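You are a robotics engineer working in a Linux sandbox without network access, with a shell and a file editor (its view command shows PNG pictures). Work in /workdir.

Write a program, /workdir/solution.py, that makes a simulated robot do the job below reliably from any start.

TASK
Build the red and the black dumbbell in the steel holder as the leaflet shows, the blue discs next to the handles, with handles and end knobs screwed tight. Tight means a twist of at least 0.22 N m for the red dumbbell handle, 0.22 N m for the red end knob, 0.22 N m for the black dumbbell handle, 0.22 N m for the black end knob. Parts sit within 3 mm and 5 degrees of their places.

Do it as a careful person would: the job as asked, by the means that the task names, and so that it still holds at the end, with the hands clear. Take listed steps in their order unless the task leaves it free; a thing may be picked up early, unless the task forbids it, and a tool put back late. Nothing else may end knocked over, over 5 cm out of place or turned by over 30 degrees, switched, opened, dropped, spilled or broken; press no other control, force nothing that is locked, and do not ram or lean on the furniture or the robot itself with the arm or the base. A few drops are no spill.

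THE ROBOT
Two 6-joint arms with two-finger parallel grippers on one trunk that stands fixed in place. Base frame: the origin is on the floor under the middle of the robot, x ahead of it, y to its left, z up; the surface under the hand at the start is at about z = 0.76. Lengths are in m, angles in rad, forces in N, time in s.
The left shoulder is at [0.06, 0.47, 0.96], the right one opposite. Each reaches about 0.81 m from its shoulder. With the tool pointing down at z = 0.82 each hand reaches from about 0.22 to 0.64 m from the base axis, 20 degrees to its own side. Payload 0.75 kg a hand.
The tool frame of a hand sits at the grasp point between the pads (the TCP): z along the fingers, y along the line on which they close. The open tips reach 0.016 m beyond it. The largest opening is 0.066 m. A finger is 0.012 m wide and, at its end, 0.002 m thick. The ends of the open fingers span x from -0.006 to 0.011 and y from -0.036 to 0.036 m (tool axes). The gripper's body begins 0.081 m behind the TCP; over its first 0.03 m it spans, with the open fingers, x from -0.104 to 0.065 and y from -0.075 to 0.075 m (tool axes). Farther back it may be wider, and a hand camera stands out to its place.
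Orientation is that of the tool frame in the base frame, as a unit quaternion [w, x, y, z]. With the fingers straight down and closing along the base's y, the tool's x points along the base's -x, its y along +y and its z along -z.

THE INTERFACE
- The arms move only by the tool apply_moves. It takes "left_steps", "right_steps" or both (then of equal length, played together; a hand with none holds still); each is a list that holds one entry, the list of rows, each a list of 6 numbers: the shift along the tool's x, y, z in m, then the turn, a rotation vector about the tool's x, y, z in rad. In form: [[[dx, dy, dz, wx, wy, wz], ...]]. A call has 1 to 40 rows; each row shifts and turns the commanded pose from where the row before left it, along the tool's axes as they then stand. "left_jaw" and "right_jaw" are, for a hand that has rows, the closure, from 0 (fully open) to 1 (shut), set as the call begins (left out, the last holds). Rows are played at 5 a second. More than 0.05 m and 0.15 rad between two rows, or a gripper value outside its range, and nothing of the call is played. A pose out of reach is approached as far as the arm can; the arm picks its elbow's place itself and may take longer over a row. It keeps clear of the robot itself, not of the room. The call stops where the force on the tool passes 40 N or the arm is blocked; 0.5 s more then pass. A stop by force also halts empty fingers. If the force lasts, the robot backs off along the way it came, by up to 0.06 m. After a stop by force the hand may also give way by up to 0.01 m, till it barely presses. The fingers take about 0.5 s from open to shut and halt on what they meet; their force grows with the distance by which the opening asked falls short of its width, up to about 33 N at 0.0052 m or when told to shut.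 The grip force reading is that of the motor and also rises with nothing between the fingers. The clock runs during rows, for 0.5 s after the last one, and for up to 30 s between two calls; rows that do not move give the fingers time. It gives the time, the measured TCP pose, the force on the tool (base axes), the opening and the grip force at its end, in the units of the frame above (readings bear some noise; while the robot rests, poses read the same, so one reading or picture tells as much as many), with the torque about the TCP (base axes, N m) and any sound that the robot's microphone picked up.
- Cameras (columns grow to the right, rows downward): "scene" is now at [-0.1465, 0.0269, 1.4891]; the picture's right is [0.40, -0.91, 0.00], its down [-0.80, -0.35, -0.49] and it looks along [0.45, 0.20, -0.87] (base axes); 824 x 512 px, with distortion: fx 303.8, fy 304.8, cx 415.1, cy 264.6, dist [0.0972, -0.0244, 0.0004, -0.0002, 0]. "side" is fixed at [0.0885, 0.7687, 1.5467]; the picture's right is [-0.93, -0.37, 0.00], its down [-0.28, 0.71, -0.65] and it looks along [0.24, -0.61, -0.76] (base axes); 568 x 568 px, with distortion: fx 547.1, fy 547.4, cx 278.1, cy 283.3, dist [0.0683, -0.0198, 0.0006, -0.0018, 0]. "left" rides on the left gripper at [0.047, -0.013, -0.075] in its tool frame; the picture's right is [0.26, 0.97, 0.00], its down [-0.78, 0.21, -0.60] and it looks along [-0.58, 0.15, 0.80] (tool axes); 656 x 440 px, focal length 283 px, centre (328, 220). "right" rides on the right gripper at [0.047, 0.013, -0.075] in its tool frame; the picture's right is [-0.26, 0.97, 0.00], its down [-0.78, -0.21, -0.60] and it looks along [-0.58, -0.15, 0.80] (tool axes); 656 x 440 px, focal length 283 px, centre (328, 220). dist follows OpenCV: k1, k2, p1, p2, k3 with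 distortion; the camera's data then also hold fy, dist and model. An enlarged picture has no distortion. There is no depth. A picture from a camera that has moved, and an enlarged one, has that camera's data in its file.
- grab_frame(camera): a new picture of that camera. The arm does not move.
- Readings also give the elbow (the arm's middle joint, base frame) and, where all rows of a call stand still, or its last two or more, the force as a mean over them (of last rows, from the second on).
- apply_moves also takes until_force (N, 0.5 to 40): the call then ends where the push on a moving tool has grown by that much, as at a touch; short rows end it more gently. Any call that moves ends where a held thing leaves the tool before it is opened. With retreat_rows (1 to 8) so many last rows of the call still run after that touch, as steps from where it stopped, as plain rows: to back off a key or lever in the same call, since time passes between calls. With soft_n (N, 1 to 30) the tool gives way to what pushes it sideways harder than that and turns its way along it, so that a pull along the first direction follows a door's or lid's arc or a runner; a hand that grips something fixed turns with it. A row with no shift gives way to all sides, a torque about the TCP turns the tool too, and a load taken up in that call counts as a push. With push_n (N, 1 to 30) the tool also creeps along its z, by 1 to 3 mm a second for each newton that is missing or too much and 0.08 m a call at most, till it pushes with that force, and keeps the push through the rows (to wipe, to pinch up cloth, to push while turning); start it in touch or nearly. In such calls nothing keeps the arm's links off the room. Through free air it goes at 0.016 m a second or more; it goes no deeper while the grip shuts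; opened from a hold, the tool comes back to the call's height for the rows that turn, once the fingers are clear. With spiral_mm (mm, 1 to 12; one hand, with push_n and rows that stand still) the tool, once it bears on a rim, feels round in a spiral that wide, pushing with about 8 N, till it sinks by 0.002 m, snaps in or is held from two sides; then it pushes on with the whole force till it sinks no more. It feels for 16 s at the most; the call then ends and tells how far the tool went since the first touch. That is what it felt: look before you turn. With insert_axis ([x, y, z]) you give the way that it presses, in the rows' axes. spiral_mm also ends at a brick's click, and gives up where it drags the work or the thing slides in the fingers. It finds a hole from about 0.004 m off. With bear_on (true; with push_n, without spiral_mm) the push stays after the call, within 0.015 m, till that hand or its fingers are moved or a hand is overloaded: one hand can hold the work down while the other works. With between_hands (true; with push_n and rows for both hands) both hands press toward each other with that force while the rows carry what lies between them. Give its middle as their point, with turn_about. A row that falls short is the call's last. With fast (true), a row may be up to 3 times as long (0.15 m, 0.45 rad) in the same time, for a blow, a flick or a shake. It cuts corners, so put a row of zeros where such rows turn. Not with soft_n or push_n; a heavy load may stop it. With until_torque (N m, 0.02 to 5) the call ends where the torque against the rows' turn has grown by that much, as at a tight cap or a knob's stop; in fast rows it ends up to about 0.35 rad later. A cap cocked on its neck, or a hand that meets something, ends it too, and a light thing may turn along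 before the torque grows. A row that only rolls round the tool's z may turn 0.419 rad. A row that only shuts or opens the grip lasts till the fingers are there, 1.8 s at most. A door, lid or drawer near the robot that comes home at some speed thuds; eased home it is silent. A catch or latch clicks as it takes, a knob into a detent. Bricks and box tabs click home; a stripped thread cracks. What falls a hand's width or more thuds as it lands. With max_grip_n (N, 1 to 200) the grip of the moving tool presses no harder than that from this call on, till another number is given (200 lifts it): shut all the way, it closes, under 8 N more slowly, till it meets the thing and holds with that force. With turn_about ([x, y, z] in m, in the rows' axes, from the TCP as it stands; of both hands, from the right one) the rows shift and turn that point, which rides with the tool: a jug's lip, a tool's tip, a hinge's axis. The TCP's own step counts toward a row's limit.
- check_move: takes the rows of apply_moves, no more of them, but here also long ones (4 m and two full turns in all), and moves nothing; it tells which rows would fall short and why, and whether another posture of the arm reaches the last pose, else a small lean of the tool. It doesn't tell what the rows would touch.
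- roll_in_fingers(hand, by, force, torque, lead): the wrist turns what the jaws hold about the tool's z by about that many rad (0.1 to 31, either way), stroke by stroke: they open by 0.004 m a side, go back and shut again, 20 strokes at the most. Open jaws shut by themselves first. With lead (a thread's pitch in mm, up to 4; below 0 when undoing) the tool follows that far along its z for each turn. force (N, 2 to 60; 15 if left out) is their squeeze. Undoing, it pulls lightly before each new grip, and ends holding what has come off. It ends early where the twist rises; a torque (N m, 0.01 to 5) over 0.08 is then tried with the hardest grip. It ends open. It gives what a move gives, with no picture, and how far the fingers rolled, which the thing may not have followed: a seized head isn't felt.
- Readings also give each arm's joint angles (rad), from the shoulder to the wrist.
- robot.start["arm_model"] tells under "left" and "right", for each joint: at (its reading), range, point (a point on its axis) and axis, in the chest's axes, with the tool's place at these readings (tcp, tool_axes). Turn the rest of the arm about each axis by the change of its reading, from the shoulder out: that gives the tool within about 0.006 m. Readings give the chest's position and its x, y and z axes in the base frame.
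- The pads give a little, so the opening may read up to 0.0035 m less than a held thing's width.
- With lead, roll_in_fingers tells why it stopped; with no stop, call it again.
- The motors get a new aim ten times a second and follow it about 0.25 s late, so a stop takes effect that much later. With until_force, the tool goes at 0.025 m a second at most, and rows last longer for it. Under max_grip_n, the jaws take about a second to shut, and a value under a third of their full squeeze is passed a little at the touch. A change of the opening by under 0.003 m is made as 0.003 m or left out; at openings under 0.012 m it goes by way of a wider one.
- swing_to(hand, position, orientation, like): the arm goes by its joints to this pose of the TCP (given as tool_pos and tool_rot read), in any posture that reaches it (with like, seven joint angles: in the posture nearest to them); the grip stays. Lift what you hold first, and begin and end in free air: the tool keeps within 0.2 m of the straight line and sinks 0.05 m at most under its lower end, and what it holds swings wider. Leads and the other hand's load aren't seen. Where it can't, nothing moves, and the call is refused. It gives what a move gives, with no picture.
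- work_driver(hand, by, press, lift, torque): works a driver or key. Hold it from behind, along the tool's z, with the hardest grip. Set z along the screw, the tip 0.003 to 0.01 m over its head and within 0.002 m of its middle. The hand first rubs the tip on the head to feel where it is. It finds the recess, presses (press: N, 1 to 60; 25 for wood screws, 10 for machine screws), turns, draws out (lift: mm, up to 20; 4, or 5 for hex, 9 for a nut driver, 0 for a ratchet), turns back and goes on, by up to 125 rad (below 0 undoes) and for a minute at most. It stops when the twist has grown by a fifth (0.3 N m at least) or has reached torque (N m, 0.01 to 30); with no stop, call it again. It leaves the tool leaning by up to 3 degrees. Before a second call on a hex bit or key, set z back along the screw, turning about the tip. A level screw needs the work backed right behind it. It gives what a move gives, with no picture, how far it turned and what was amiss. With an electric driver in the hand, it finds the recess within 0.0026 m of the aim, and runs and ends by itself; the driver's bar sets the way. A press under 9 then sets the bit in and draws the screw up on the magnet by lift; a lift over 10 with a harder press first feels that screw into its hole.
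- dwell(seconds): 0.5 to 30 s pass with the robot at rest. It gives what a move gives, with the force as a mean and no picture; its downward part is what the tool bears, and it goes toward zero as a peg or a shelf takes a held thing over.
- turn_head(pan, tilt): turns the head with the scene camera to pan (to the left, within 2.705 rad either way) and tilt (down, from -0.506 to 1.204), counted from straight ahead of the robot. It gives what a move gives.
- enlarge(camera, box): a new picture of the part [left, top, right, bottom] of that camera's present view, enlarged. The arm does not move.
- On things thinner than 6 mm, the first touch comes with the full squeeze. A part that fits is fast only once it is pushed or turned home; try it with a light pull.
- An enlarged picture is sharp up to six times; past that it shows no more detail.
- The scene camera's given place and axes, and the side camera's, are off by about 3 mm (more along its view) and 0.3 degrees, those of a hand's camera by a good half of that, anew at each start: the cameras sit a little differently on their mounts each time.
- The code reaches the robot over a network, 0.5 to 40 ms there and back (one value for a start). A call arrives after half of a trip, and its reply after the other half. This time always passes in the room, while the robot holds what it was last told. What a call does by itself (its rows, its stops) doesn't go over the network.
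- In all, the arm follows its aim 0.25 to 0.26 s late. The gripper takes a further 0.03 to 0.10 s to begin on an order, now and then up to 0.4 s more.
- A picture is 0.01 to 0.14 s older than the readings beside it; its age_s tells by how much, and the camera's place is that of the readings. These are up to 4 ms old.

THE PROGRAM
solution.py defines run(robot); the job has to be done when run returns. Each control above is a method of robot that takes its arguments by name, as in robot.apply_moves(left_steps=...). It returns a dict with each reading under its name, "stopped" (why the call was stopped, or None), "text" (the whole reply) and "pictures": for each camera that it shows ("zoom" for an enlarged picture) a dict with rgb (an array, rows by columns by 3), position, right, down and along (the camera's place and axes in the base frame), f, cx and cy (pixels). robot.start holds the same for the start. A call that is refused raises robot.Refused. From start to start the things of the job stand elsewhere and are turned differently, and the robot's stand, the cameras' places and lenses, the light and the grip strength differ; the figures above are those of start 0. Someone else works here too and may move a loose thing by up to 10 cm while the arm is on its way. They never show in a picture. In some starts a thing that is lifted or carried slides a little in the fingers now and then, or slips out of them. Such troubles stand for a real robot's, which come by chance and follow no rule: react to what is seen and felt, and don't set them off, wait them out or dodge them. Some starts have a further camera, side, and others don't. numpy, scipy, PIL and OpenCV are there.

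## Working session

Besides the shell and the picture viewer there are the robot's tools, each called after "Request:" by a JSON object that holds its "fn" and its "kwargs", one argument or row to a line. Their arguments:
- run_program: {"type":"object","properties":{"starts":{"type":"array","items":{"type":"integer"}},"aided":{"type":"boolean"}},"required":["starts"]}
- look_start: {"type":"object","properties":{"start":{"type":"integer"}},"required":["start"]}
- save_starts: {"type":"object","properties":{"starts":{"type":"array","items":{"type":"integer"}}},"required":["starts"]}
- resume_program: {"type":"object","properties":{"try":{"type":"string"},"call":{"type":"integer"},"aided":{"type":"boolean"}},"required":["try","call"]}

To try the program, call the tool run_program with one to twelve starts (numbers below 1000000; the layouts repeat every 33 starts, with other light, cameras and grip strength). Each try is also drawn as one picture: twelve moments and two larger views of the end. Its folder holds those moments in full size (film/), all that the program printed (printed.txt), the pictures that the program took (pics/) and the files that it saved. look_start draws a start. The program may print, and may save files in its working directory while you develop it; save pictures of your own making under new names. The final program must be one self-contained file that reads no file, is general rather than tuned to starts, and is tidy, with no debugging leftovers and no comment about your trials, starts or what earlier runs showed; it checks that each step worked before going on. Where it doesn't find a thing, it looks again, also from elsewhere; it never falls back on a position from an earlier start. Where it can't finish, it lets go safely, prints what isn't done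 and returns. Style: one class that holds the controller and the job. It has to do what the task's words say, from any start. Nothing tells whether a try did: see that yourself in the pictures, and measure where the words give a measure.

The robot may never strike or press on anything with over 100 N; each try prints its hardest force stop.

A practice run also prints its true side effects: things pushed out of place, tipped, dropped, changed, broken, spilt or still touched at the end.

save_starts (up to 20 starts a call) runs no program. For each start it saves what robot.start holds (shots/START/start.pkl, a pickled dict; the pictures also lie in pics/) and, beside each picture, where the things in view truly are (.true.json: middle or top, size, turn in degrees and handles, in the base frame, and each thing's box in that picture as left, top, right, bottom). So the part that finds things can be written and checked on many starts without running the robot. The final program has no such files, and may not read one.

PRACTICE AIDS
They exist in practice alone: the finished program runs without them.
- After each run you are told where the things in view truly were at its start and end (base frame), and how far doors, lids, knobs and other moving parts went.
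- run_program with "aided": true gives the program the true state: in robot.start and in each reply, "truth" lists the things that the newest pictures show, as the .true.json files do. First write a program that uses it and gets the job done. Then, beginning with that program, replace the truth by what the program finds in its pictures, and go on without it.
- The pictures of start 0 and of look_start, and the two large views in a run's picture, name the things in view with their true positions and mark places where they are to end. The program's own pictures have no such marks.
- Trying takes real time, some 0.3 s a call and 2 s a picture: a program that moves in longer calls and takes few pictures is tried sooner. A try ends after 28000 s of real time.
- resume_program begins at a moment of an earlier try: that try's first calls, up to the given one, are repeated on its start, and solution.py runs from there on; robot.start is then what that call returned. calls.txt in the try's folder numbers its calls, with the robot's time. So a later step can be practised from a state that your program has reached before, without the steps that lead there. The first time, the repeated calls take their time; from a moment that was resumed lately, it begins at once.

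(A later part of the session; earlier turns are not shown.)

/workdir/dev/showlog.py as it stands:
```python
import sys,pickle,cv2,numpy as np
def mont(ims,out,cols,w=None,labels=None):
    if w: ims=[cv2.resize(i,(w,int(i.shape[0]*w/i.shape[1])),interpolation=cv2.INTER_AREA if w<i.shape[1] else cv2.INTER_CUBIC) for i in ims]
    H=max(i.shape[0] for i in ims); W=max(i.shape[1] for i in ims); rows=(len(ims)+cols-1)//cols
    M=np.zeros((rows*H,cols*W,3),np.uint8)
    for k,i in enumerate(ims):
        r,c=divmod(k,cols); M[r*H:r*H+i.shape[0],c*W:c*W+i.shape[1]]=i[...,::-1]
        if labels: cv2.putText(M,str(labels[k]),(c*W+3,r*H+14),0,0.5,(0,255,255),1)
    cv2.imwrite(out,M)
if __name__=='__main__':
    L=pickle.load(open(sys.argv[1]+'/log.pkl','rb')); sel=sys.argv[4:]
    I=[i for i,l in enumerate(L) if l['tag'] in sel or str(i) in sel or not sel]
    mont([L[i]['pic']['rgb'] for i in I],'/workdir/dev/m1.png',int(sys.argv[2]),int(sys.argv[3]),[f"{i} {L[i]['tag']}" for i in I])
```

```bash
cd /workdir; cat dev/stats.py; cat dev/wrap.py; ls runs/040_start104; python3 dev/stats.py 040_ 2>&1 | head -80
```

```text
import sys,re,glob,numpy as np
np.set_printoptions(precision=1,suppress=True,linewidth=200)
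num=lambda s:[float(x) for x in re.findall(r'-?\d+\.?\d*(?:e-?\d+)?',s)]
for f in sorted(sum((glob.glob(f'/workdir/runs/{a}*/dev.txt') for a in sys.argv[1:]),[])):
    print('==',f.split('/')[-2]); step='';lift=0;first=False;prev=''; last=''
    def out(*a):
        global last
        print(step if step!=last else '   ',*a); last=step
    for l in open(f):
        l=l.rstrip()
        if l.startswith('#'): step=l
        if l.strip().startswith('pick'): lift+=1; first=True; pk=l.strip()
        m=re.match(r'\s+hold (\w+) (\S+) \[(.*?)\] d \[(.*?)\] \[(.*?)\]',l)
        if m:
            d,r=np.array(num(m[4])),np.array(num(m[5]))
            if m[1]=='False' or float(m[2])<.65 or np.linalg.norm(d)>(3 if first else 1) or np.linalg.norm(r)>(2.5 if first else 1): out('lift',lift,'first' if first else 'later','hold',m[1],m[2],d,r,l[l.rindex('p'):])
            first=False
        m=re.match(r'\s+locate (.*) (True|False) (\S+) moved \[(.*?)\]',l)
        if m and (m[2]=='False' or float(m[3])<.65 or np.linalg.norm(num(m[4]))>6): out(l.strip()[:130])
        m=re.match(r'\s+tip (\S+) (.*) p',l)
        if m and (float(m[1])<.5 or np.linalg.norm(num(m[2]))>3.5): out(l.strip())
        m=re.match(r'\s+plumb (-\d+) lag (\S+) (.*)',l)
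        if m and ((abs(float(m[2]))>7 and 'align' in prev) or np.linalg.norm(num(m[3]))>5): out('|',prev.strip()[:40],'|',l.strip())
        if l.strip().startswith(('ERROR','END','Trace','!','Trouble','Giving','Not done','inspect','stand_up','review')): out(l[:200])
        if '>>' in l and 'torque grew' not in l: out(l[:200])
        prev=l
import sys,pickle,os,time,copy,traceback; sys.path.insert(0,'/workdir/dev')
from main import *
np.set_printoptions(precision=2,suppress=True,linewidth=220)
class Spy:
    """records calls, pictures and truth"""
    def __init__(s,robot,start=None,n=0):
        s.r=robot; s.start=dict(robot.start); s.Refused=robot.Refused; s.truth=robot.start.get('truth'); s.n=n; s.pic=None
        if start is not None:
            st=pickle.load(open(f'/workdir/shots/{start}/start.pkl','rb')); s.start['arm_model']=st['arm_model']; s.start['pictures']=st['pictures']
    def __getattr__(s,k):
        def f(**kw):
            r=getattr(s.r,k)(**kw); s.n+=1
            if r.get('pictures'):
                s.pic=list(r['pictures'].values())[0]
                if r.get('truth'): s.truth=r['truth']
            x=[l for l in r['text'].split('\n') if l and not l.startswith(('left_','right_','chest','head','clock','left joints','right joints','pictures','truth'))]
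            x=[l for l in x if not l.startswith('stops so far')]
            if x and k not in('enlarge','grab_frame'): print('   >>',s.n,str(x)[:300])
            return r
        return f
class Dev(DumbbellBuilder):
    def __init__(s,robot,start=None,n=0):
        s.log=[]; s.moves=[]; s.states={}; s.score=0; super().__init__(Spy(robot,start,n))
    def mark(s,*a):
        """state to resume from"""
        print(f'#{s.robot.n} t={s.reply["clock"]:.0f}',*a); s.states[s.robot.n]=pickle.dumps((s.arms,s.parts,s.holder,s.towers,s.bare_table,a))
    def restore(s,run):
        s.arms,s.parts,s.holder,s.towers,s.bare_table,a=pickle.loads(pickle.load(open(f'/workdir/runs/{run}/states.pkl','rb'))[s.robot.n])
        for p in s.parts: p.shape=KINDS[p.kind]
        return a
    def look(s,camera,*a,**k):
        v=super().look(camera,*a,**k); pic=dict(s.robot.pic); pic['rgb']=cv2.imencode('.jpg',pic['rgb'],[1,98,cv2.IMWRITE_JPEG_SAMPLING_FACTOR,cv2.IMWRITE_JPEG_SAMPLING_FACTOR_444])[1]
        f=sys._getframe(1); tag=f.f_code.co_name
        if tag=='close_up': tag=f.f_back.f_code.co_name
        arm=s.arms.get(camera)
        s.log.append(dict(tag=tag,cam=camera,n=s.robot.n,pic=pic,view={k:x for k,x in vars(v).items() if k not in('image','masks','clear')},truth=s.robot.truth,tracks=[],
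            pose=s.pose(arm) if arm else None,arm=s.lean_copy(arm) if arm else None,
            parts=[{k:x for k,x in vars(p).items() if k!='shape'} for p in s.parts],holder=s.holder and (s.holder.pos,s.holder.frame))); return v
    def lean_copy(s,arm):
        a=copy.copy(arm); a.mounts=[np.mean(arm.mounts,0)]
        if a.held: a.held=copy.copy(a.held); a.held.part=copy.copy(a.held.part)
        return a
    def track(s,view,shape,colour,pos,frame,spread,reach,pivot=0.0):
        r=super().track(view,shape,colour,pos,frame,spread,reach,pivot)
        if s.log and abs(view.f-s.log[-1]['view']['f'])<1e-6 and len(s.log[-1]['tracks'])<120: s.log[-1]['tracks'].append(dict(vpos=view.pos,vaxes=view.axes,shape=shape,colour=colour,pos=pos,frame=frame,spread=spread,reach=reach,out=r))
        return r
    def sweep(s,*a):
        r=super().sweep(*a); s.score=r.score; return r
    def command(s,arm,aims,*a,**k):
        try: return super().command(arm,aims,*a,**k)
        finally:
            r=s.reply; n=arm.name; f=sys._getframe(1); s.moves.append(dict(n=s.robot.n,by=f.f_code.co_name,by2=f.f_back.f_code.co_name,arm=n,aim=arm.aim,anchor=arm.anchor,lead=arm.lead,q=s.joints(arm),pose=s.pose(arm),F=np.r_[r[n+'_ft_force'],r[n+'_torque']],held=arm.held.part.kind if arm.held else None,t=r['clock'],gap=s.gap(arm)))
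    def align(s,arm,pos,frame,tol):
        n=s.robot.n; super().align(arm,pos,frame,tol); p,m=s.pose(arm); print('     align',s.robot.n-n,(p-pos)*1000,np.degrees(rotvec(m@frame.T)))
    def plumb(s,arm,height,*a):
        p0=s.pose(arm)[0]; r=super().plumb(arm,height,*a); print('     plumb %.0f lag %.1f'%((height-p0[2])*1000,r*1000),(s.pose(arm)[0]-p0)[:2]*1000); return r
    def report(s,what,part,p):
        c=part.pos+part.frame[:,2]*part.shape.height/2; t=s.true(c)
        print('   ',what,part.name,not part.lost,'%.2f'%s.score,'moved',(part.pos-p)*1000,'err',(c-t['centre'])*1000 if t else None,'tilt %.0f'%np.degrees(tilt_of(part.frame)),t and t['tilt'],'p',len(s.log)-1)
    def locate(s,arm,part,*a):
        p=part.pos
        try: return super().locate(arm,part,*a)
        finally: s.report('locate',part,p)
    def inspect(s,part,*a,**k):
        p=part.pos
        try: return super().inspect(part,*a,**k)
        finally: s.report('inspect',part,p)
    def check_hold(s,arm,*a):
        h=arm.held; p0,m0=h.pos,h.frame; r=super().check_hold(arm,*a); p,m=s.pose(arm); c=p+m@(h.pos+h.frame[:,2]*h.part.shape.height/2); t=s.true(c)
        print('    hold',h.pos is not p0,'%.2f'%s.score,h.pos*1000,'d',(h.pos-p0)*1000,np.degrees(rotvec(h.frame@m0.T)),'err',(c-t['centre'])*1000 if t else None,'tilt %.1f'%np.degrees(tilt_of(m@h.frame)),t and t['tilt'],'p',len(s.log)-1); return r
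    def find_socket(s,arm,t):
        p=s.socket(t); r=super().find_socket(arm,t); print('    socket',r,'%.2f'%s.score,(s.socket(t)-p)*1000,'p',len(s.log)-1); return r
    def find_tip(s,arm,e):
        r=super().find_tip(arm,e); print('    tip','%.2f'%s.score,None if r is None else (r-e)*1000,'p',len(s.log)-1); return r
    def pick(s,way,part,*a):
        print('   pick',way.arm.name,part.name,'lean %.0f roll %.0f cost %.1f'%(np.degrees(way.lean),np.degrees(wrap(way.yaw-s.bearing(way.arm,part.pos))),way.cost)); r=super().pick(way,part,*a); print('    gap',s.gap(way.arm)); return r
    def set_down(s,arm,*a,**k):
        p=arm.held.part; super().set_down(arm,*a,**k); print('   set_down',p.name,p.pos*1000)
    def stand_up(s,part):
        print('   stand_up',part.name,part.pos*1000,part.frame[:,2]); return super().stand_up(part)
    def review(s):
        p=s.holder.pos; super().review(); print('   review holder moved',(s.holder.pos-p)*1000,'p',len(s.log)-1)
    def mount(s,part,tower):
        s.mark(len(s.towers['red'].parts)+len(s.towers['black'].parts),tower.colour,part.kind); return super().mount(part,tower)
    def calibrate(s,arm):
        super().calibrate(arm); print(np.degrees(arm.fit[:6]),arm.fit[6:9]*1000,np.degrees(arm.fit[9:12]),arm.fit[12:15]*1000,np.degrees(arm.fit[15:]))
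    def let_go(s):
        print('   let_go',s.robot.n,'p',len(s.log)); s.save(); return super().let_go()
    def save(s): pickle.dump(dict(log=s.log,moves=s.moves),open('log.pkl','wb')); pickle.dump(s.states,open('states.pkl','wb'))
    def true(s,pos,name='',tol=.015):
        T=[t for t in s.robot.truth or [] if name in t['name'] and norm(np.array(t['centre'])-pos)<tol]
        return min(T,key=lambda t:norm(np.array(t['centre'])-pos),default=None)
def go(robot,cls=Dev,job=None,resume=None):
    import contextlib
    with open('dev.txt','w') as f, contextlib.redirect_stdout(f): b=go2(robot,cls,job,resume)
    L=[l.strip()[:60] for l in open('dev.txt') if l.startswith(('END','ERROR','Giving','Trouble'))]; print(len(L),'lines;',' | '.join(L[-2:]))
def go2(robot,cls=Dev,job=None,resume=None):
    b=cls(robot,*resume[1:]) if resume else cls(robot)
    try:
        if resume: b.restore(resume[0])
        if job: job(b)
        else: b.build()
    except Exception as e:
        print('ERROR',b.robot.n,traceback.format_exc()[-900:])
    finally:
        try: b.look('scene',np.array([412,256]),500)
        finally: b.save(); print('END',b.robot.n,'cpu %.0f'%time.process_time(),[len(t.parts) for t in b.towers.values()])
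    return b
calls.txt
dev.txt
film.png
log.pkl
printed.txt
solution.py
states.pkl
== 040_start100
#184 t=400 4 red green lift 6 later hold True 0.91 [0.6 0.  3. ] [-0.1  3.8 -0. ] p 47
#375 t=857 9 black handle lift 12 later hold True 0.85 [ 9.6  0.5 -3.1] [-0.2  3.5 -0. ] p 76
#781 t=1904 17 black knob lift 23 later hold True 0.75 [1.5 0.2 3.3] [-0.4  3.7 -0. ] p 127
    END 904 cpu 73 [9, 9]
== 040_start101
#802 t=1913 17 black knob END 930 cpu 69 [9, 9]
== 040_start102
#76 t=175 1 black end lift 3 later hold True 0.84 [0.1 0.  2.7] [-0.   0.1 -1.7] p 32
#352 t=757 8 red handle lift 12 later hold True 0.78 [ 0.6 -0.1  5.5] [-0.   0.2  0. ] p 73
#427 t=978 9 black handle lift 13 later hold True 0.79 [ 0.5 -0.8  1. ] [ 0.3  0.2 -0. ] p 78
    lift 13 later hold True 0.83 [ 2.2 -0.4 -0.2] [0.1 0.9 0. ] p 79
#765 t=1792 16 red knob lift 23 later hold True 0.84 [ 0.2 -0.   4.4] [ 0.1  1.5 -0. ] p 125
#873 t=2125 17 black knob END 1011 cpu 69 [9, 9]
== 040_start103
#49 t=118 0 red end | align 6 [ 0.51  0.52 -0.32] [ 0.18 -0.06 | plumb -13 lag 7.2 [ 0.83 -2.39]
    lift 2 later hold True 0.84 [0.1 0.2 6.4] [-0.1  0.3 -1.1] p 27
#293 t=636 6 red blue | align 4 [0.18 0.5  2.04] [ 0.24 -0.27  0 | plumb -14 lag 8.4 [1.61 1.7 ]
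    lift 10 later hold False 0.54 [0. 0. 0.] [0. 0. 0.] p 65
    lift 10 later hold True 0.93 [ 2.4 -0.  -1. ] [ 0.1 14.4  0. ] p 67
    | align 3 [-0.2   0.61  0.87] [0.08 0.09 0 | plumb -13 lag 9.9 [2.92 2.59]
    lift 10 later hold True 0.91 [ 0.4  0.  -0.3] [-0.1  2.4 -0. ] p 69
#384 t=826 8 red handle | align 10 [-0.04 -0.15 -2.41] [ 0.07  0.1 | plumb -10 lag 8.7 [1.23 1.24]
#493 t=1118 9 black handle lift 14 later hold True 0.84 [-0.3 -0.5  1.3] [ 0.2 -0.1  0. ] p 91
#622 t=1455 12 red green | align 6 [ 0.64 -0.37 -0.38] [-0.02 -0.1  | plumb -19 lag 7.1 [0.49 1.58]
#678 t=1581 13 black green lift 19 later hold True 0.88 [0.1 0.  6.2] [-0.1  2.1 -0. ] p 115
#705 t=1637 14 red yellow | align 5 [-0.79  0.45 -2.06] [0.29 0.04 0 | plumb -15 lag 7.4 [0.28 0.95]
#949 t=2260 17 black knob END 1042 cpu 74 [9, 9]
== 040_start104
#49 t=118 0 red end | align 5 [-0.18  0.11 -2.47] [-0.27  0.38 | plumb -13 lag 8.6 [ 0.51 -2.07]
    lift 1 later hold True 0.88 [0.9 0.  0.1] [ 0.4  0.8 -2.2] p 26
#175 t=375 4 red green | align 9 [ 0.   -0.01  1.86] [ 0.07 -0.25 | plumb -14 lag 7.4 [ 1.26 -2.92]
    lift 5 later hold True 0.92 [1. 0. 0.] [-0.1  8.1 -0. ] p 50
#696 t=1630 16 red knob lift 20 first hold False 0.45 [0. 0. 0.] [0. 0. 0.] p 120
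    lift 20 later hold False 0.41 [0. 0. 0.] [0. 0. 0.] p 122
    locate red knob False 0.47 moved [0. 0. 0.] err None tilt 0 None p 123
    locate red knob False 0.52 moved [0. 0. 0.] err None tilt 0 None p 124
    Trouble: the red knob is not on its seat.
       review holder moved [0. 0. 0.] p 125
#759 t=1778 16 red knob locate red knob True 0.61 moved [-2.91  4.78  6.79] err None tilt 0 None p 126
    Trouble: the red knob does not get tight.
       review holder moved [0. 0. 0.] p 127
#857 t=2126 17 black knob END 955 cpu 74 [9, 9]
== 040_start106
#49 t=120 0 red end    >> 61 ['stopped in row 3 (left hand): the held thing left the tool; the commanded pose is now the measured one']
    Trouble: the red end slipped out of the left hand.
       review holder moved [0. 0. 0.] p 23
#66 t=151 0 red end     inspect red end True 0.40 moved [ 2.5  19.81  0.44] err [-4.22  0.58 -0.06] tilt 0 0 p 24
#93 t=212 1 black end lift 3 later hold True 0.82 [0.1 0.  5.9] [0.1 0.1 1.9] p 32
    | align 6 [0.38 0.04 1.01] [ 0.15 -0.1   0 | plumb -17 lag 7.7 [ 0.74 -1.05]
#179 t=397 3 black yellow    >> 193 ['stopped in row 4 (left hand): the held thing left the tool; the commanded pose is now the measured one']
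    Trouble: the yellow disc of the black dumbbell slipped out of the left hand.
       review holder moved [0. 0. 0.] p 45
#198 t=432 3 black yellow     inspect yellow disc of the black dumbbell True 0.84 moved [-1.65  2.21 -0.61] err [-0.76  0.24 -0.11] tilt 0 0 p 46
#336 t=722 7 black blue | align 6 [-0.61 -0.35  0.6 ] [-0.35  0.15 | plumb -23 lag 8.2 [ 1.46 -3.31]
#432 t=971 9 black handle lift 14 later hold True 0.83 [ 0.8 -0.7 -0.3] [ 0.3  0.3 -0. ] p 84
    | align 10 [ 0.53  0.34 -1.07] [ 0.07 -0.0 | plumb -11 lag 8.3 [ 0.22 -0.57]
#679 t=1557 14 red yellow lift 21 later hold True 0.91 [0.5 0.  3.2] [0.4 3.6 0. ] p 119
#708 t=1621 15 black yellow lift 23 later hold True 0.89 [ 0.5 -0.1  1.4] [0.2 0.1 0. ] p 127
#855 t=2029 17 black knob END 978 cpu 87 [9, 9]
== 040_start110
#285 t=615 8 red handle lift 9 later hold True 0.86 [ 1.1  0.1 -0.2] [-0.   0.5  0. ] p 64
#368 t=843 9 black handle lift 11 first hold True 0.76 [-3.   0.6  0.6] [-0.4 -1.2  0. ] p 72
#495 t=1167 12 red green lift 15 first hold False 0.45 [0. 0. 0.] [0. 0. 0.] p 91
    lift 15 later hold False 0.39 [0. 0. 0.] [0. 0. 0.] p 93
#560 t=1318 13 black green lift 16 later hold True 0.92 [ 0.1 -0.   2. ] [0.1 1.9 0. ] p 98
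#587 t=1373 14 red yellow | align 4 [ 0.02  0.21 -1.97] [ 0.36  0.23 | plumb -15 lag 8.2 [0.72 1.32]
#763 t=1861 17 black knob END 860 cpu 68 [9, 9]
== 040_start112
#79 t=193 1 black end lift 2 later hold True 0.87 [0.1 0.  0.6] [-0.4 -0.1 -3.4] p 28
#156 t=354 3 black yellow | align 5 [-0.33  0.61 -2.34] [ 0.12  0.22 | plumb -15 lag 7.2 [ 1.31 -1.83]
#216 t=469 5 black green lift 8 later hold True 0.91 [ 0.3 -0.1  1.8] [0.  2.1 0. ] p 55
#298 t=642 7 black blue | align 4 [-0.19  0.78 -1.36] [-0.32  0.06 | plumb -21 lag 8.9 [ 0.99 -1.5 ]
#396 t=909 9 black handle lift 12 later hold True 0.83 [ 1.5  0.3 -0.4] [-0.1  0.6  0. ] p 76
#553 t=1303 12 red green    >> 564 ['stopped in row 5 (left hand): the held thing left the tool; the commanded pose is now the measured one']
    Trouble: the green disc of the red dumbbell slipped out of the left hand.
       review holder moved [0. 0. 0.] p 95
#569 t=1333 12 red green     inspect green disc of the red dumbbell True 0.70 moved [ 1.28 -0.67 -1.05] err [-6.78  3.32 -1.3 ] tilt 0 0 p 96
#806 t=1937 17 black knob | align 5 [-0.35 -0.89 -0.2 ] [-0.13  0.16 | plumb -23 lag 8.6 [ 1.14 -1.43]
    END 905 cpu 75 [9, 9]
```

```bash
cd /workdir; awk '/^#696/,/^END/' runs/040_start104/dev.txt | cut -c1-200; python3 dev/stats.py 040_start113 040_start116 040_start118 040_start120 | cut -c1-200
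```

```text
#696 t=1630 16 red knob
   pick left red knob lean 0 roll -10 cost 0.0
    locate red knob True 0.88 moved [ 1.48 -0.42 -0.91] err None tilt 0 None p 116
     align 2 [ 0.33  0.31 -0.22] [ 0.37  0.11 -0.31]
     plumb -23 lag -1.8 [-1.11  1.49]
     plumb 35 lag -6.7 [-0.63  0.46]
    gap 0.0414
    hold True 0.87 [-0.41  0.23 16.69] d [ 0.25  0.22 -0.28] [-0.14  0.08 -0.  ] err None tilt 0.6 None p 117
    hold True 0.88 [-0.4   0.22 16.68] d [ 0.01 -0.01 -0.01] [0.03 0.04 0.  ] err None tilt 1.1 None p 118
     align 2 [-0.29  0.88 -1.37] [ 0.37  0.06 -0.14]
     plumb -12 lag 1.4 [ 0.03 -0.41]
     plumb 40 lag -5.4 [-1.08  2.35]
   set_down red knob [283.32  93.03 764.  ]
   pick right red knob lean 8 roll -8 cost 0.7
    locate red knob True 0.87 moved [ 2.02  3.78 -0.24] err None tilt 0 None p 119
     align 6 [0.12 0.32 0.96] [-0.01  0.14 -0.18]
     plumb -24 lag 2.7 [0.95 2.4 ]
     plumb -6 lag 5.6 [0.83 1.1 ]
     plumb -9 lag 6.6 [-0.2   0.22]
     plumb 35 lag -5.7 [-1.53 -2.89]
    gap 0.0414
    hold False 0.45 [ 7.91 -0.05 18.29] d [0. 0. 0.] [0. 0. 0.] err None tilt 1.2 None p 120
    tip 0.80 [0.03 0.56 0.  ] p 121
    hold False 0.41 [ 7.91 -0.05 18.29] d [0. 0. 0.] [0. 0. 0.] err None tilt 1.8 None p 122
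     align 10 [-1.28  0.86  1.33] [ 0.64 -0.16  0.19]
     plumb -13 lag -3.7 [ 0.34 -0.58]
     plumb 39 lag -38.2 [-2.39  1.87]
    locate red knob False 0.47 moved [0. 0. 0.] err None tilt 0 None p 123
    locate red knob False 0.52 moved [0. 0. 0.] err None tilt 0 None p 124
Trouble: the red knob is not on its seat.
   let_go 755 p 125
   review holder moved [0. 0. 0.] p 125
#759 t=1778 16 red knob
    locate red knob True 0.61 moved [-2.91  4.78  6.79] err None tilt 0 None p 126
     align 4 [-0.08  0.17 -2.4 ] [-0.08  0.09 -0.19]
     align 4 [ 0.12  0.58 -2.2 ] [-0.16  0.04  0.16]
     align 2 [0.22 0.66 1.48] [0.07 0.09 0.16]
     align 3 [-0.18  0.02 -0.14] [ 0.14  0.23 -0.42]
     align 5 [-0.8   0.07 -2.7 ] [0.07 0.09 0.26]
     align 2 [-0.59 -0.33 -0.32] [-0.01  0.42 -0.29]
     align 1 [-0.4   0.02  1.96] [-0.1  -0.19  0.2 ]
     align 1 [ 0.3   0.19 -1.11] [ 0.27 -0.22  0.39]
Trouble: the red knob does not get tight.
   let_go 831 p 127
   review holder moved [0. 0. 0.] p 127
#835 t=2072 16 red knob
    locate red knob True 0.91 moved [-0.08 -0.28  0.41] err None tilt 0 None p 128
     align 4 [0.39 0.64 0.81] [ 0.06 -0.29  0.22]
   >> 846 ['stopped in row 19 (right hand): the torque grew by the amount asked; the commanded pose is now the measured one']
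     align 3 [ 0.29  0.38 -1.53] [-0.28  0.16  0.19]
   >> 853 ['stopped in row 3 (right hand): the torque grew by the amount asked; the commanded pose is now the measured one']
     plumb 37 lag -0.6 [-0.7  -0.11]
    locate red knob True 0.85 moved [0.08 0.22 0.19] err None tilt 0 None p 129
#857 t=2126 17 black knob
   pick right black knob lean 0 roll -20 cost 0.0
    locate black knob True 0.89 moved [ 0.84 -1.43 -0.66] err None tilt 0 None p 130
     align 2 [0.9  0.01 0.02] [ 0.09 -0.25  0.38]
     plumb -23 lag -0.6 [-0.82 -0.62]
     plumb 35 lag -3.8 [ 0.23 -0.2 ]
    gap 0.0414
    hold True 0.87 [ 1.47 -0.13 17.91] d [-0.28 -0.09 -0.43] [ 0.14 -0.06  0.  ] err None tilt 0.5 None p 131
    tip 0.74 [-0.52  0.19  0.  ] p 132
    hold True 0.84 [ 1.44 -0.1  17.88] d [-0.02  0.03 -0.03] [-0.16 -0.01 -0.  ] err None tilt 0.1 None p 133
     align 2 [ 0.19  0.05 -0.11] [ 0.   -0.33  0.23]
     plumb -12 lag 4.0 [0.02 0.1 ]
     plumb 39 lag -2.6 [-0.85  0.61]
    locate black knob True 0.93 moved [ 0.22 -0.14 -0.25] err None tilt 0 None p 134
     align 2 [-0.35 -0.75  1.52] [ 0.19 -0.11  0.23]
     align 2 [-1.04 -0.01 -1.06] [-0.08  0.24  0.03]
     align 1 [ 0.66 -0.03  2.08] [ 0.07 -0.08 -0.08]
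     align 3 [-0.24  0.09  1.33] [ 0.09 -0.2   0.19]
     align 1 [-0.03  0.53 -0.18] [-0.09  0.25 -0.02]
     align 1 [ 0.16 -0.88  1.01] [-0.13 -0.33  0.08]
     align 2 [ 0.19 -0.12  0.05] [ 0.42 -0.04  0.09]
     align 2 [ 0.18  0.68 -0.62] [-0.2   0.23  0.17]
   >> 941 ['stopped in row 26 (right hand): the torque grew by the amount asked; the commanded pose is now the measured one']
     align 4 [ 0.18 -0.42 -0.67] [-0.1  -0.17  0.14]
   >> 949 ['stopped in row 5 (right hand): the torque grew by the amount asked; the commanded pose is now the measured one']
     plumb 46 lag 0.5 [-0.67 -0.53]
    locate black knob True 0.81 moved [ 0.37  0.06 -0.42] err None tilt 0 None p 135
Both dumbbells are built, with handles and knobs tight.
   let_go 953 p 136
END 955 cpu 74 [9, 9]
== 040_start113
#207 t=440 5 black green Trouble: the left hand did not get hold of the green disc of the black dumbbell.
       review holder moved [0. 0. 0.] p 53
#394 t=886 9 black handle lift 13 later hold True 0.84 [-1.4 -0.2 -0.2] [ 0.1 -0.6 -0. ] p 78
#646 t=1484 15 black yellow | align 5 [ 0.03 -1.19 -1.7 ] [-0.25  0.15 | plumb -15 lag 10.6 [ 1.55 -2.8 ]
#791 t=1885 17 black knob END 918 cpu 74 [9, 9]
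== 040_start116
#185 t=405 4 red green lift 6 later hold False 0.35 [0. 0. 0.] [0. 0. 0.] p 49
    lift 6 later hold False 0.36 [0. 0. 0.] [0. 0. 0.] p 51
    lift 6 later hold False 0.33 [0. 0. 0.] [0. 0. 0.] p 53
    lift 6 later hold False 0.37 [0. 0. 0.] [0. 0. 0.] p 55
    | align 4 [-0.05  0.48 -0.74] [ 0.12 -0.22 | plumb -11 lag 7.7 [ 2.98 -1.06]
    lift 6 later hold False 0.41 [0. 0. 0.] [0. 0. 0.] p 57
    lift 6 later hold False 0.37 [0. 0. 0.] [0. 0. 0.] p 59
    Trouble: the green disc of the red dumbbell does not go on the rod.
    lift 6 later hold False 0.32 [0. 0. 0.] [0. 0. 0.] p 60
    lift 6 later hold False 0.38 [0. 0. 0.] [0. 0. 0.] p 61
    | align 1 [ 0.66 -0.05 -1.67] [ 0.14 -0.24 | plumb -11 lag 8.9 [ 1.58 -1.04]
       review holder moved [0. 0. 0.] p 62
#298 t=643 4 red green locate green disc of the red dumbbell True 0.96 moved [14.34  0.02 -0.84] err [-7.25  1.93 -1.09] tilt 0 0 p 63
    locate green disc of the red dumbbell False 0.13 moved [0. 0. 0.] err None tilt 0 None p 64
    Trouble: the green disc of the red dumbbell is not where it was expected.
       review holder moved [0. 0. 0.] p 65
#306 t=660 4 red green     inspect green disc of the red dumbbell True 0.58 moved [59.29 -3.85 -0.03] err [ 3.04  1.08 -1.12] tilt 0 0 p 66
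#395 t=854 6 red blue | align 1 [-0.2   0.09  0.62] [-0.05 -0.17 | plumb -13 lag 8.0 [ 1.69 -1.05]
#463 t=991 8 red handle | align 10 [0.48 0.71 1.03] [ 0.   -0.48   | plumb -13 lag 7.1 [ 1.92 -0.83]
    lift 13 later hold True 0.88 [ 2.7  0.3 -0.5] [-0.1  1.1 -0. ] p 97
#544 t=1223 9 black handle lift 14 first hold True 0.85 [ 3.8 -0.  -0.4] [0.  1.5 0. ] p 101
#953 t=2261 17 black knob | align 4 [ 0.28 -0.2   1.37] [-0.1  -0.18 | plumb -24 lag 7.5 [1.77 1.29]
    | align 4 [-0.49  0.47 -2.8 ] [ 0.18  0.11 | plumb -20 lag 7.3 [ 1.45 -2.33]
    END 1079 cpu 87 [9, 9]
== 040_start118
#153 t=341 3 black yellow | align 4 [ 0.23  0.02 -1.54] [-0.11 -0.23 | plumb -10 lag 7.2 [ 1.2  -0.12]
#291 t=619 7 black blue    >> 301 ['heard: thud', 'stopped in row 9 (left hand): the held thing left the tool; the commanded pose is now the measured one']
    Trouble: the blue disc of the black dumbbell slipped out of the left hand.
       review holder moved [0. 0. 0.] p 64
#306 t=647 7 black blue     inspect blue disc of the black dumbbell True 0.96 moved [-52.16 -29.32   5.28] err [-1.77  0.95  0.1 ] tilt 11 11 p 65
       stand_up blue disc of the black dumbbell [335.77 -46.88 769.28] [0.05 0.18 0.98]
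    lift 11 later hold True 0.88 [-0.1 -0.   2.2] [ 0.1 -0.6  0. ] p 68
        inspect blue disc of the black dumbbell True 0.63 moved [-0.15 -0.39  0.87] err [-2.81  0.48  0.87] tilt 0 0 p 69
#384 t=832 8 red handle lift 14 later hold True 0.81 [ 1.2 -0.2  5. ] [0.1 0.5 0. ] p 81
#448 t=1013 9 black handle lift 15 later hold True 0.81 [1.8 0.6 4.8] [-0.3  0.5 -0. ] p 86
    | align 10 [0.88 0.2  0.9 ] [ 0.   -0.21   | plumb -13 lag 7.6 [ 0.15 -0.05]
    | align 9 [-0.17  0.54  2.65] [ 0.09 -0.12 | plumb -15 lag 7.4 [ 0.67 -0.78]
    lift 16 later hold True 0.80 [ 2.6  0.  -0.9] [-0.   1.1 -0. ] p 95
#668 t=1547 12 red green    >> 679 ['stopped in row 5 (left hand): the held thing left the tool; the commanded pose is now the measured one']
    Trouble: the green disc of the red dumbbell slipped out of the left hand.
       review holder moved [0. 0. 0.] p 110
#684 t=1578 12 red green     inspect green disc of the red dumbbell True 0.58 moved [-0.49  4.97  6.3 ] err [-0.24 -0.32 -0.23] tilt 15 15 p 111
       stand_up green disc of the red dumbbell [412.47 577.59 770.3 ] [-0.08  0.24  0.97]
        inspect green disc of the red dumbbell True 0.94 moved [ 0.2  -0.25 -0.15] err [-0.23 -0.33 -0.4 ] tilt 0 0 p 115
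    lift 21 later hold True 0.90 [-0.1 -0.   2.3] [ 0.1 -0.   0. ] p 119
#735 t=1690 13 black green | align 4 [ 0.02 -0.45 -0.63] [-0.27  0.32 | plumb -19 lag 7.4 [ 0.86 -1.26]
#790 t=1804 15 black yellow    >> 800 ['stopped in row 9 (right hand): the held thing left the tool; the commanded pose is now the measured one']
    Trouble: the yellow disc of the black dumbbell slipped out of the right hand.
       review holder moved [0. 0. 0.] p 132
#805 t=1838 15 black yellow     inspect yellow disc of the black dumbbell True 0.62 moved [-1.34 -2.2   0.2 ] err [-1.57  0.39  0.7 ] tilt 0 0 p 133
#949 t=2230 17 black knob END 1120 cpu 99 [9, 9]
== 040_start120
#560 t=1299 13 black green | align 3 [-0.45  0.4   0.52] [-0.25 -0.14 | plumb -13 lag 8.0 [-1.28  0.11]
#796 t=1893 17 black knob END 893 cpu 69 [9, 9]
```

```bash
cd /workdir; cat dev/show.py; python3 dev/show.py 040_start104 4 400 118 119 120 121 122 123 124 126 128 129 130 131
```

```text
import sys,pickle; sys.path.insert(0,'/workdir/dev')
from main import *
from showlog import mont
np.set_printoptions(precision=2,suppress=True,linewidth=220)
def load(run): return pickle.load(open(f'/workdir/runs/{run}/log.pkl','rb'))
def rgb(l): return cv2.imdecode(l['pic']['rgb'],1)
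B=DumbbellBuilder.__new__(DumbbellBuilder); B.towers={c:Record(colour=c,parts=[],side=0) for c in('red','black')}; B.felt=[]; B.parts=[]
def view(l,hide=True):
    v=B.new_view({**l['pic'],'rgb':rgb(l)}); vars(v).update(l['view'])
    if hide and l['arm']: B.hide_fingers(B.on_tool(l['arm'],v),v.gap)
    return v
def dots(im,uv,col,r=1):
    for u in uv:
        if abs(u).max()<5000: cv2.circle(im,tuple((u*16).round().astype(int).tolist()),int(12*r),col,-1,cv2.LINE_AA,4)
def draw(im,v,sh,o,colour=None,k=1):
    sc=lambda u:(u+.5)*k-.5
    for c,_,_ in B.curves(sh,colour,True):
        dots(im,sc(project(v,B.contour(v,sh,c,o.pos,o.frame,40)[0]@o.frame.T+o.pos)),(255,0,255))
    if getattr(o,'support',0): dots(im,sc(o.pixels),(0,255,255),.7)
    u=sc(project(v,o.pos)); cv2.putText(im,'%.2f %.2f'%(getattr(o,'support',0),getattr(o,'score',0)),(int(np.clip(u[0],0,im.shape[1]-40)),int(np.clip(u[1],12,im.shape[0]))),0,.45,(255,255,255),1)
def overlay(l,k=1,minsup=0.0):
    im=cv2.resize(rgb(l),None,fx=k,fy=k,interpolation=cv2.INTER_CUBIC); T=l['tracks']
    if l['tag'] in('locate','check_hold'): T=T[-1:]
    if l['tag']=='inspect': T=sorted([t for t in T if hasattr(t['out'],'evidence')],key=lambda t:t['out'].evidence)[-1:] or T
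    for t in T:
        if t['out'].support>=minsup: draw(im,Record(**{**l['view'],'pos':t['vpos'],'axes':t['vaxes']}),t['shape'],t['out'],t['colour'],k)
    return im
if __name__=='__main__':
    L=load(sys.argv[1])['log']; sel=sys.argv[4:]; raw='raw' in sel
    I=[i for i,l in enumerate(L) if l['tag'] in sel or str(i) in sel or str(i-len(L)) in sel or not sel]; w=int(sys.argv[3])
    mont([rgb(L[i]) if raw else overlay(L[i],max(1,w/rgb(L[i]).shape[1]),0.5 if L[i]['cam']=='scene' else 0) for i in I],'/workdir/dev/m1.png',int(sys.argv[2]),w,[f"{i} {L[i]['tag']} #{L[i]['n']}" for i in I])
```

View /workdir/dev/m1.png

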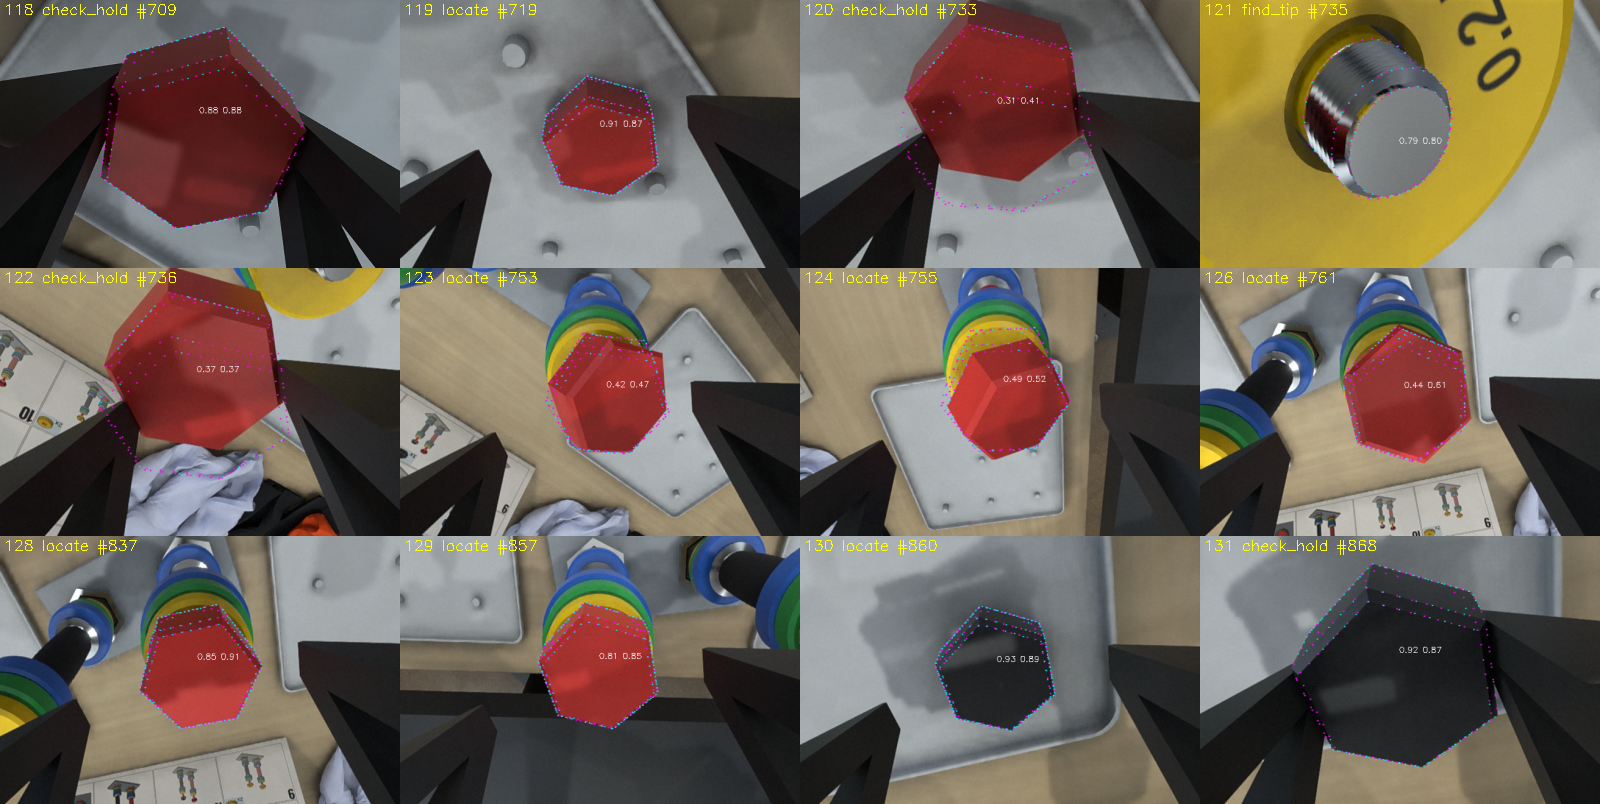

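```bash
cd /workdir; python3 dev/show.py 040_start116 4 400 47 48 49 50 51 53 55 57 60 61 63 64; cp dev/m1.png dev/m2.png; python3 dev/show.py 040_start110 4 400 90 91 92 93 94; awk '/^#185/,/^#298/' runs/040_start116/dev.txt | cut -c1-160 | head -50;  awk '/^#495/,/^#560/' runs/040_start110/dev.txt | cut -c1-160 | head -50
```

```text
#185 t=405 4 red green
   pick left green disc of the red dumbbell lean 0 roll -30 cost 0.1
    locate green disc of the red dumbbell True 0.94 moved [ 0.21  1.3  -0.45] err [ 2.35  1.51 -0.7 ] tilt 0 0 p 44
     align 3 [-0.8   0.79  1.33] [-0.18  0.38 -0.16]
     plumb -21 lag -0.3 [0.5  0.02]
     plumb 35 lag -1.7 [-0.4   0.51]
    gap 0.0534
    hold True 0.94 [ 0.57  0.22 17.99] d [-0.13  0.2   0.38] [-0.05  0.01  0.  ] err [ 3.3   1.54 -0.68] tilt 0.6 0 p 45
    tip 0.79 [0.08 0.1  0.  ] p 46
    hold True 0.94 [ 0.59  0.23 17.97] d [ 0.02  0.   -0.01] [0.01 0.02 0.  ] err [ 3.09  0.9  -0.43] tilt 0.9 1 p 47
     align 5 [ 0.54 -0.21  1.16] [ 0.04 -0.09  0.06]
     plumb -13 lag 6.4 [ 2.38 -1.06]
     plumb -9 lag 8.9 [ 0.19 -0.31]
     plumb -12 lag 7.7 [ 0.09 -0.51]
     plumb -17 lag 16.9 [ 1.19 -0.73]
     plumb -3 lag 3.2 [-1.58  0.92]
     plumb 27 lag -6.7 [-3.44  2.75]
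    tip 0.79 [-0.47 -0.17  0.  ] p 48
    hold False 0.35 [ 0.59  0.23 17.97] d [0. 0. 0.] [0. 0. 0.] err [ 1.73  1.77 -1.88] tilt 0.6 30 p 49
     align 5 [-0.46  0.14 -1.32] [ 0.37 -0.17  0.05]
     plumb -11 lag 3.0 [ 2.07 -1.45]
     plumb -14 lag 12.4 [ 1.38 -0.84]
     plumb -3 lag 4.3 [-2.08  1.64]
     plumb 26 lag -6.1 [-2.87  1.24]
    tip 0.78 [-0.17 -0.28  0.  ] p 50
    hold False 0.36 [ 0.59  0.23 17.97] d [0. 0. 0.] [0. 0. 0.] err [ 2.21  1.73 -1.88] tilt 1.1 29 p 51
     align 2 [0.33 0.26 1.26] [ 0.07  0.03 -0.05]
     plumb -13 lag 3.3 [ 2.37 -1.46]
     plumb -15 lag 12.4 [ 0.09 -0.14]
     plumb -3 lag 3.4 [-0.4   0.13]
     plumb 26 lag -4.3 [-2.85  1.84]
    tip 0.79 [-0.05  0.27  0.  ] p 52
    hold False 0.33 [ 0.59  0.23 17.97] d [0. 0. 0.] [0. 0. 0.] err [ 2.14  1.65 -1.97] tilt 1.2 29 p 53
     align 5 [-0.41  0.65  1.16] [-0.07 -0.05 -0.06]
     plumb -13 lag 2.6 [ 2.47 -1.46]
     plumb -14 lag 12.3 [ 1.78 -2.05]
     plumb -3 lag 4.2 [-3.07  1.85]
     plumb 26 lag -5.6 [-2.16  1.65]
    tip 0.79 [-0.13 -0.58  0.  ] p 54
    hold False 0.37 [ 0.59  0.23 17.97] d [0. 0. 0.] [0. 0. 0.] err [ 1.73  1.62 -1.69] tilt 1.3 27 p 55
     align 4 [-0.05  0.48 -0.74] [ 0.12 -0.22 -0.31]
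     plumb -11 lag 7.7 [ 2.98 -1.06]
     plumb -11 lag 4.5 [-1.3  -0.81]
     plumb -15 lag 14.5 [ 1.39 -1.23]
     plumb -3 lag 3.9 [-2.18  1.54]
     plumb 26 lag -5.6 [-3.25  2.34]
    tip 0.81 [0.13 0.4  0.  ] p 56
    hold False 0.41 [ 0.59  0.23 17.97] d [0. 0. 0.] [0. 0. 0.] err [ 1.85  1.69 -2.26] tilt 0.6 28 p 57
     align 3 [-0.14  0.69  1.46] [-0.13 -0.28  0.05]
     plumb -13 lag 3.4 [ 2.17 -0.96]
#495 t=1167 12 red green
   pick left green disc of the red dumbbell lean 0 roll 0 cost 0.1
    locate green disc of the red dumbbell True 0.93 moved [-0.36 -0.56 -0.53] err [ 3.86  2.37 -0.78] tilt 0 0 p 87
     align 3 [0.53 0.54 0.85] [ 0.22 -0.27  0.13]
     plumb -20 lag 0.1 [ 0.38 -0.4 ]
     plumb 35 lag -3.0 [-1.78  1.1 ]
    gap 0.0525
    hold True 0.94 [ 2.26  0.03 17.72] d [0.27 0.08 0.03] [0.05 0.09 0.  ] err [ 3.51  2.63 -0.41] tilt 0.8 1 p 88
    hold True 0.92 [ 2.26  0.05 17.75] d [0.   0.02 0.03] [-0.05 -0.01  0.  ] err [ 3.23  3.   -0.96] tilt 0.7 1 p 89
     align 3 [ 0.43  0.37 -3.24] [-0.19 -0.24 -0.16]
     plumb -10 lag 3.8 [-0.21  0.31]
     plumb -7 lag 3.4 [-0.19  0.61]
     plumb 35 lag -4.6 [-1.59  2.9 ]
   set_down green disc of the red dumbbell [328.67  50.47 764.  ]
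   pick right green disc of the red dumbbell lean 8 roll -60 cost 0.6
    locate green disc of the red dumbbell True 0.91 moved [ 0.39  1.3  -0.16] err [ 4.06  4.76 -0.41] tilt 0 0 p 90
     align 5 [-0.32 -0.28 -1.02] [ 0.   -0.05 -0.28]
     plumb -18 lag 4.8 [1.04 2.16]
     plumb -8 lag 5.4 [-0.09  0.31]
     plumb -8 lag 6.2 [-0.11 -0.98]
     plumb 35 lag -3.9 [-1.24 -1.65]
    gap 0.0526
    hold False 0.45 [ 3.72 -0.06 17.93] d [0. 0. 0.] [0. 0. 0.] err None tilt 0.6 None p 91
    tip 0.71 [-0.31  0.71  0.  ] p 92
    hold False 0.39 [ 3.72 -0.06 17.93] d [0. 0. 0.] [0. 0. 0.] err None tilt 0.9 None p 93
     align 10 [-0.55 -0.07 -4.23] [-0.23  0.33 -0.09]
     plumb -8 lag 6.8 [-0.11 -0.23]
     plumb -10 lag 8.6 [-0.  -0.4]
     plumb -12 lag 8.4 [0.21 0.3 ]
     plumb -20 lag 6.9 [-0.17 -0.47]
     plumb -18 lag 8.3 [0.32 0.41]
     plumb -20 lag 13.4 [1.21 1.4 ]
     plumb -3 lag 7.5 [-2.2  -2.49]
     plumb 34 lag -0.0 [-1.58 -0.9 ]
    locate green disc of the red dumbbell True 0.96 moved [-0.19 -0.62  0.19] err [ 1.93  4.67 -0.06] tilt 0 0 p 94
#560 t=1318 13 black green
```

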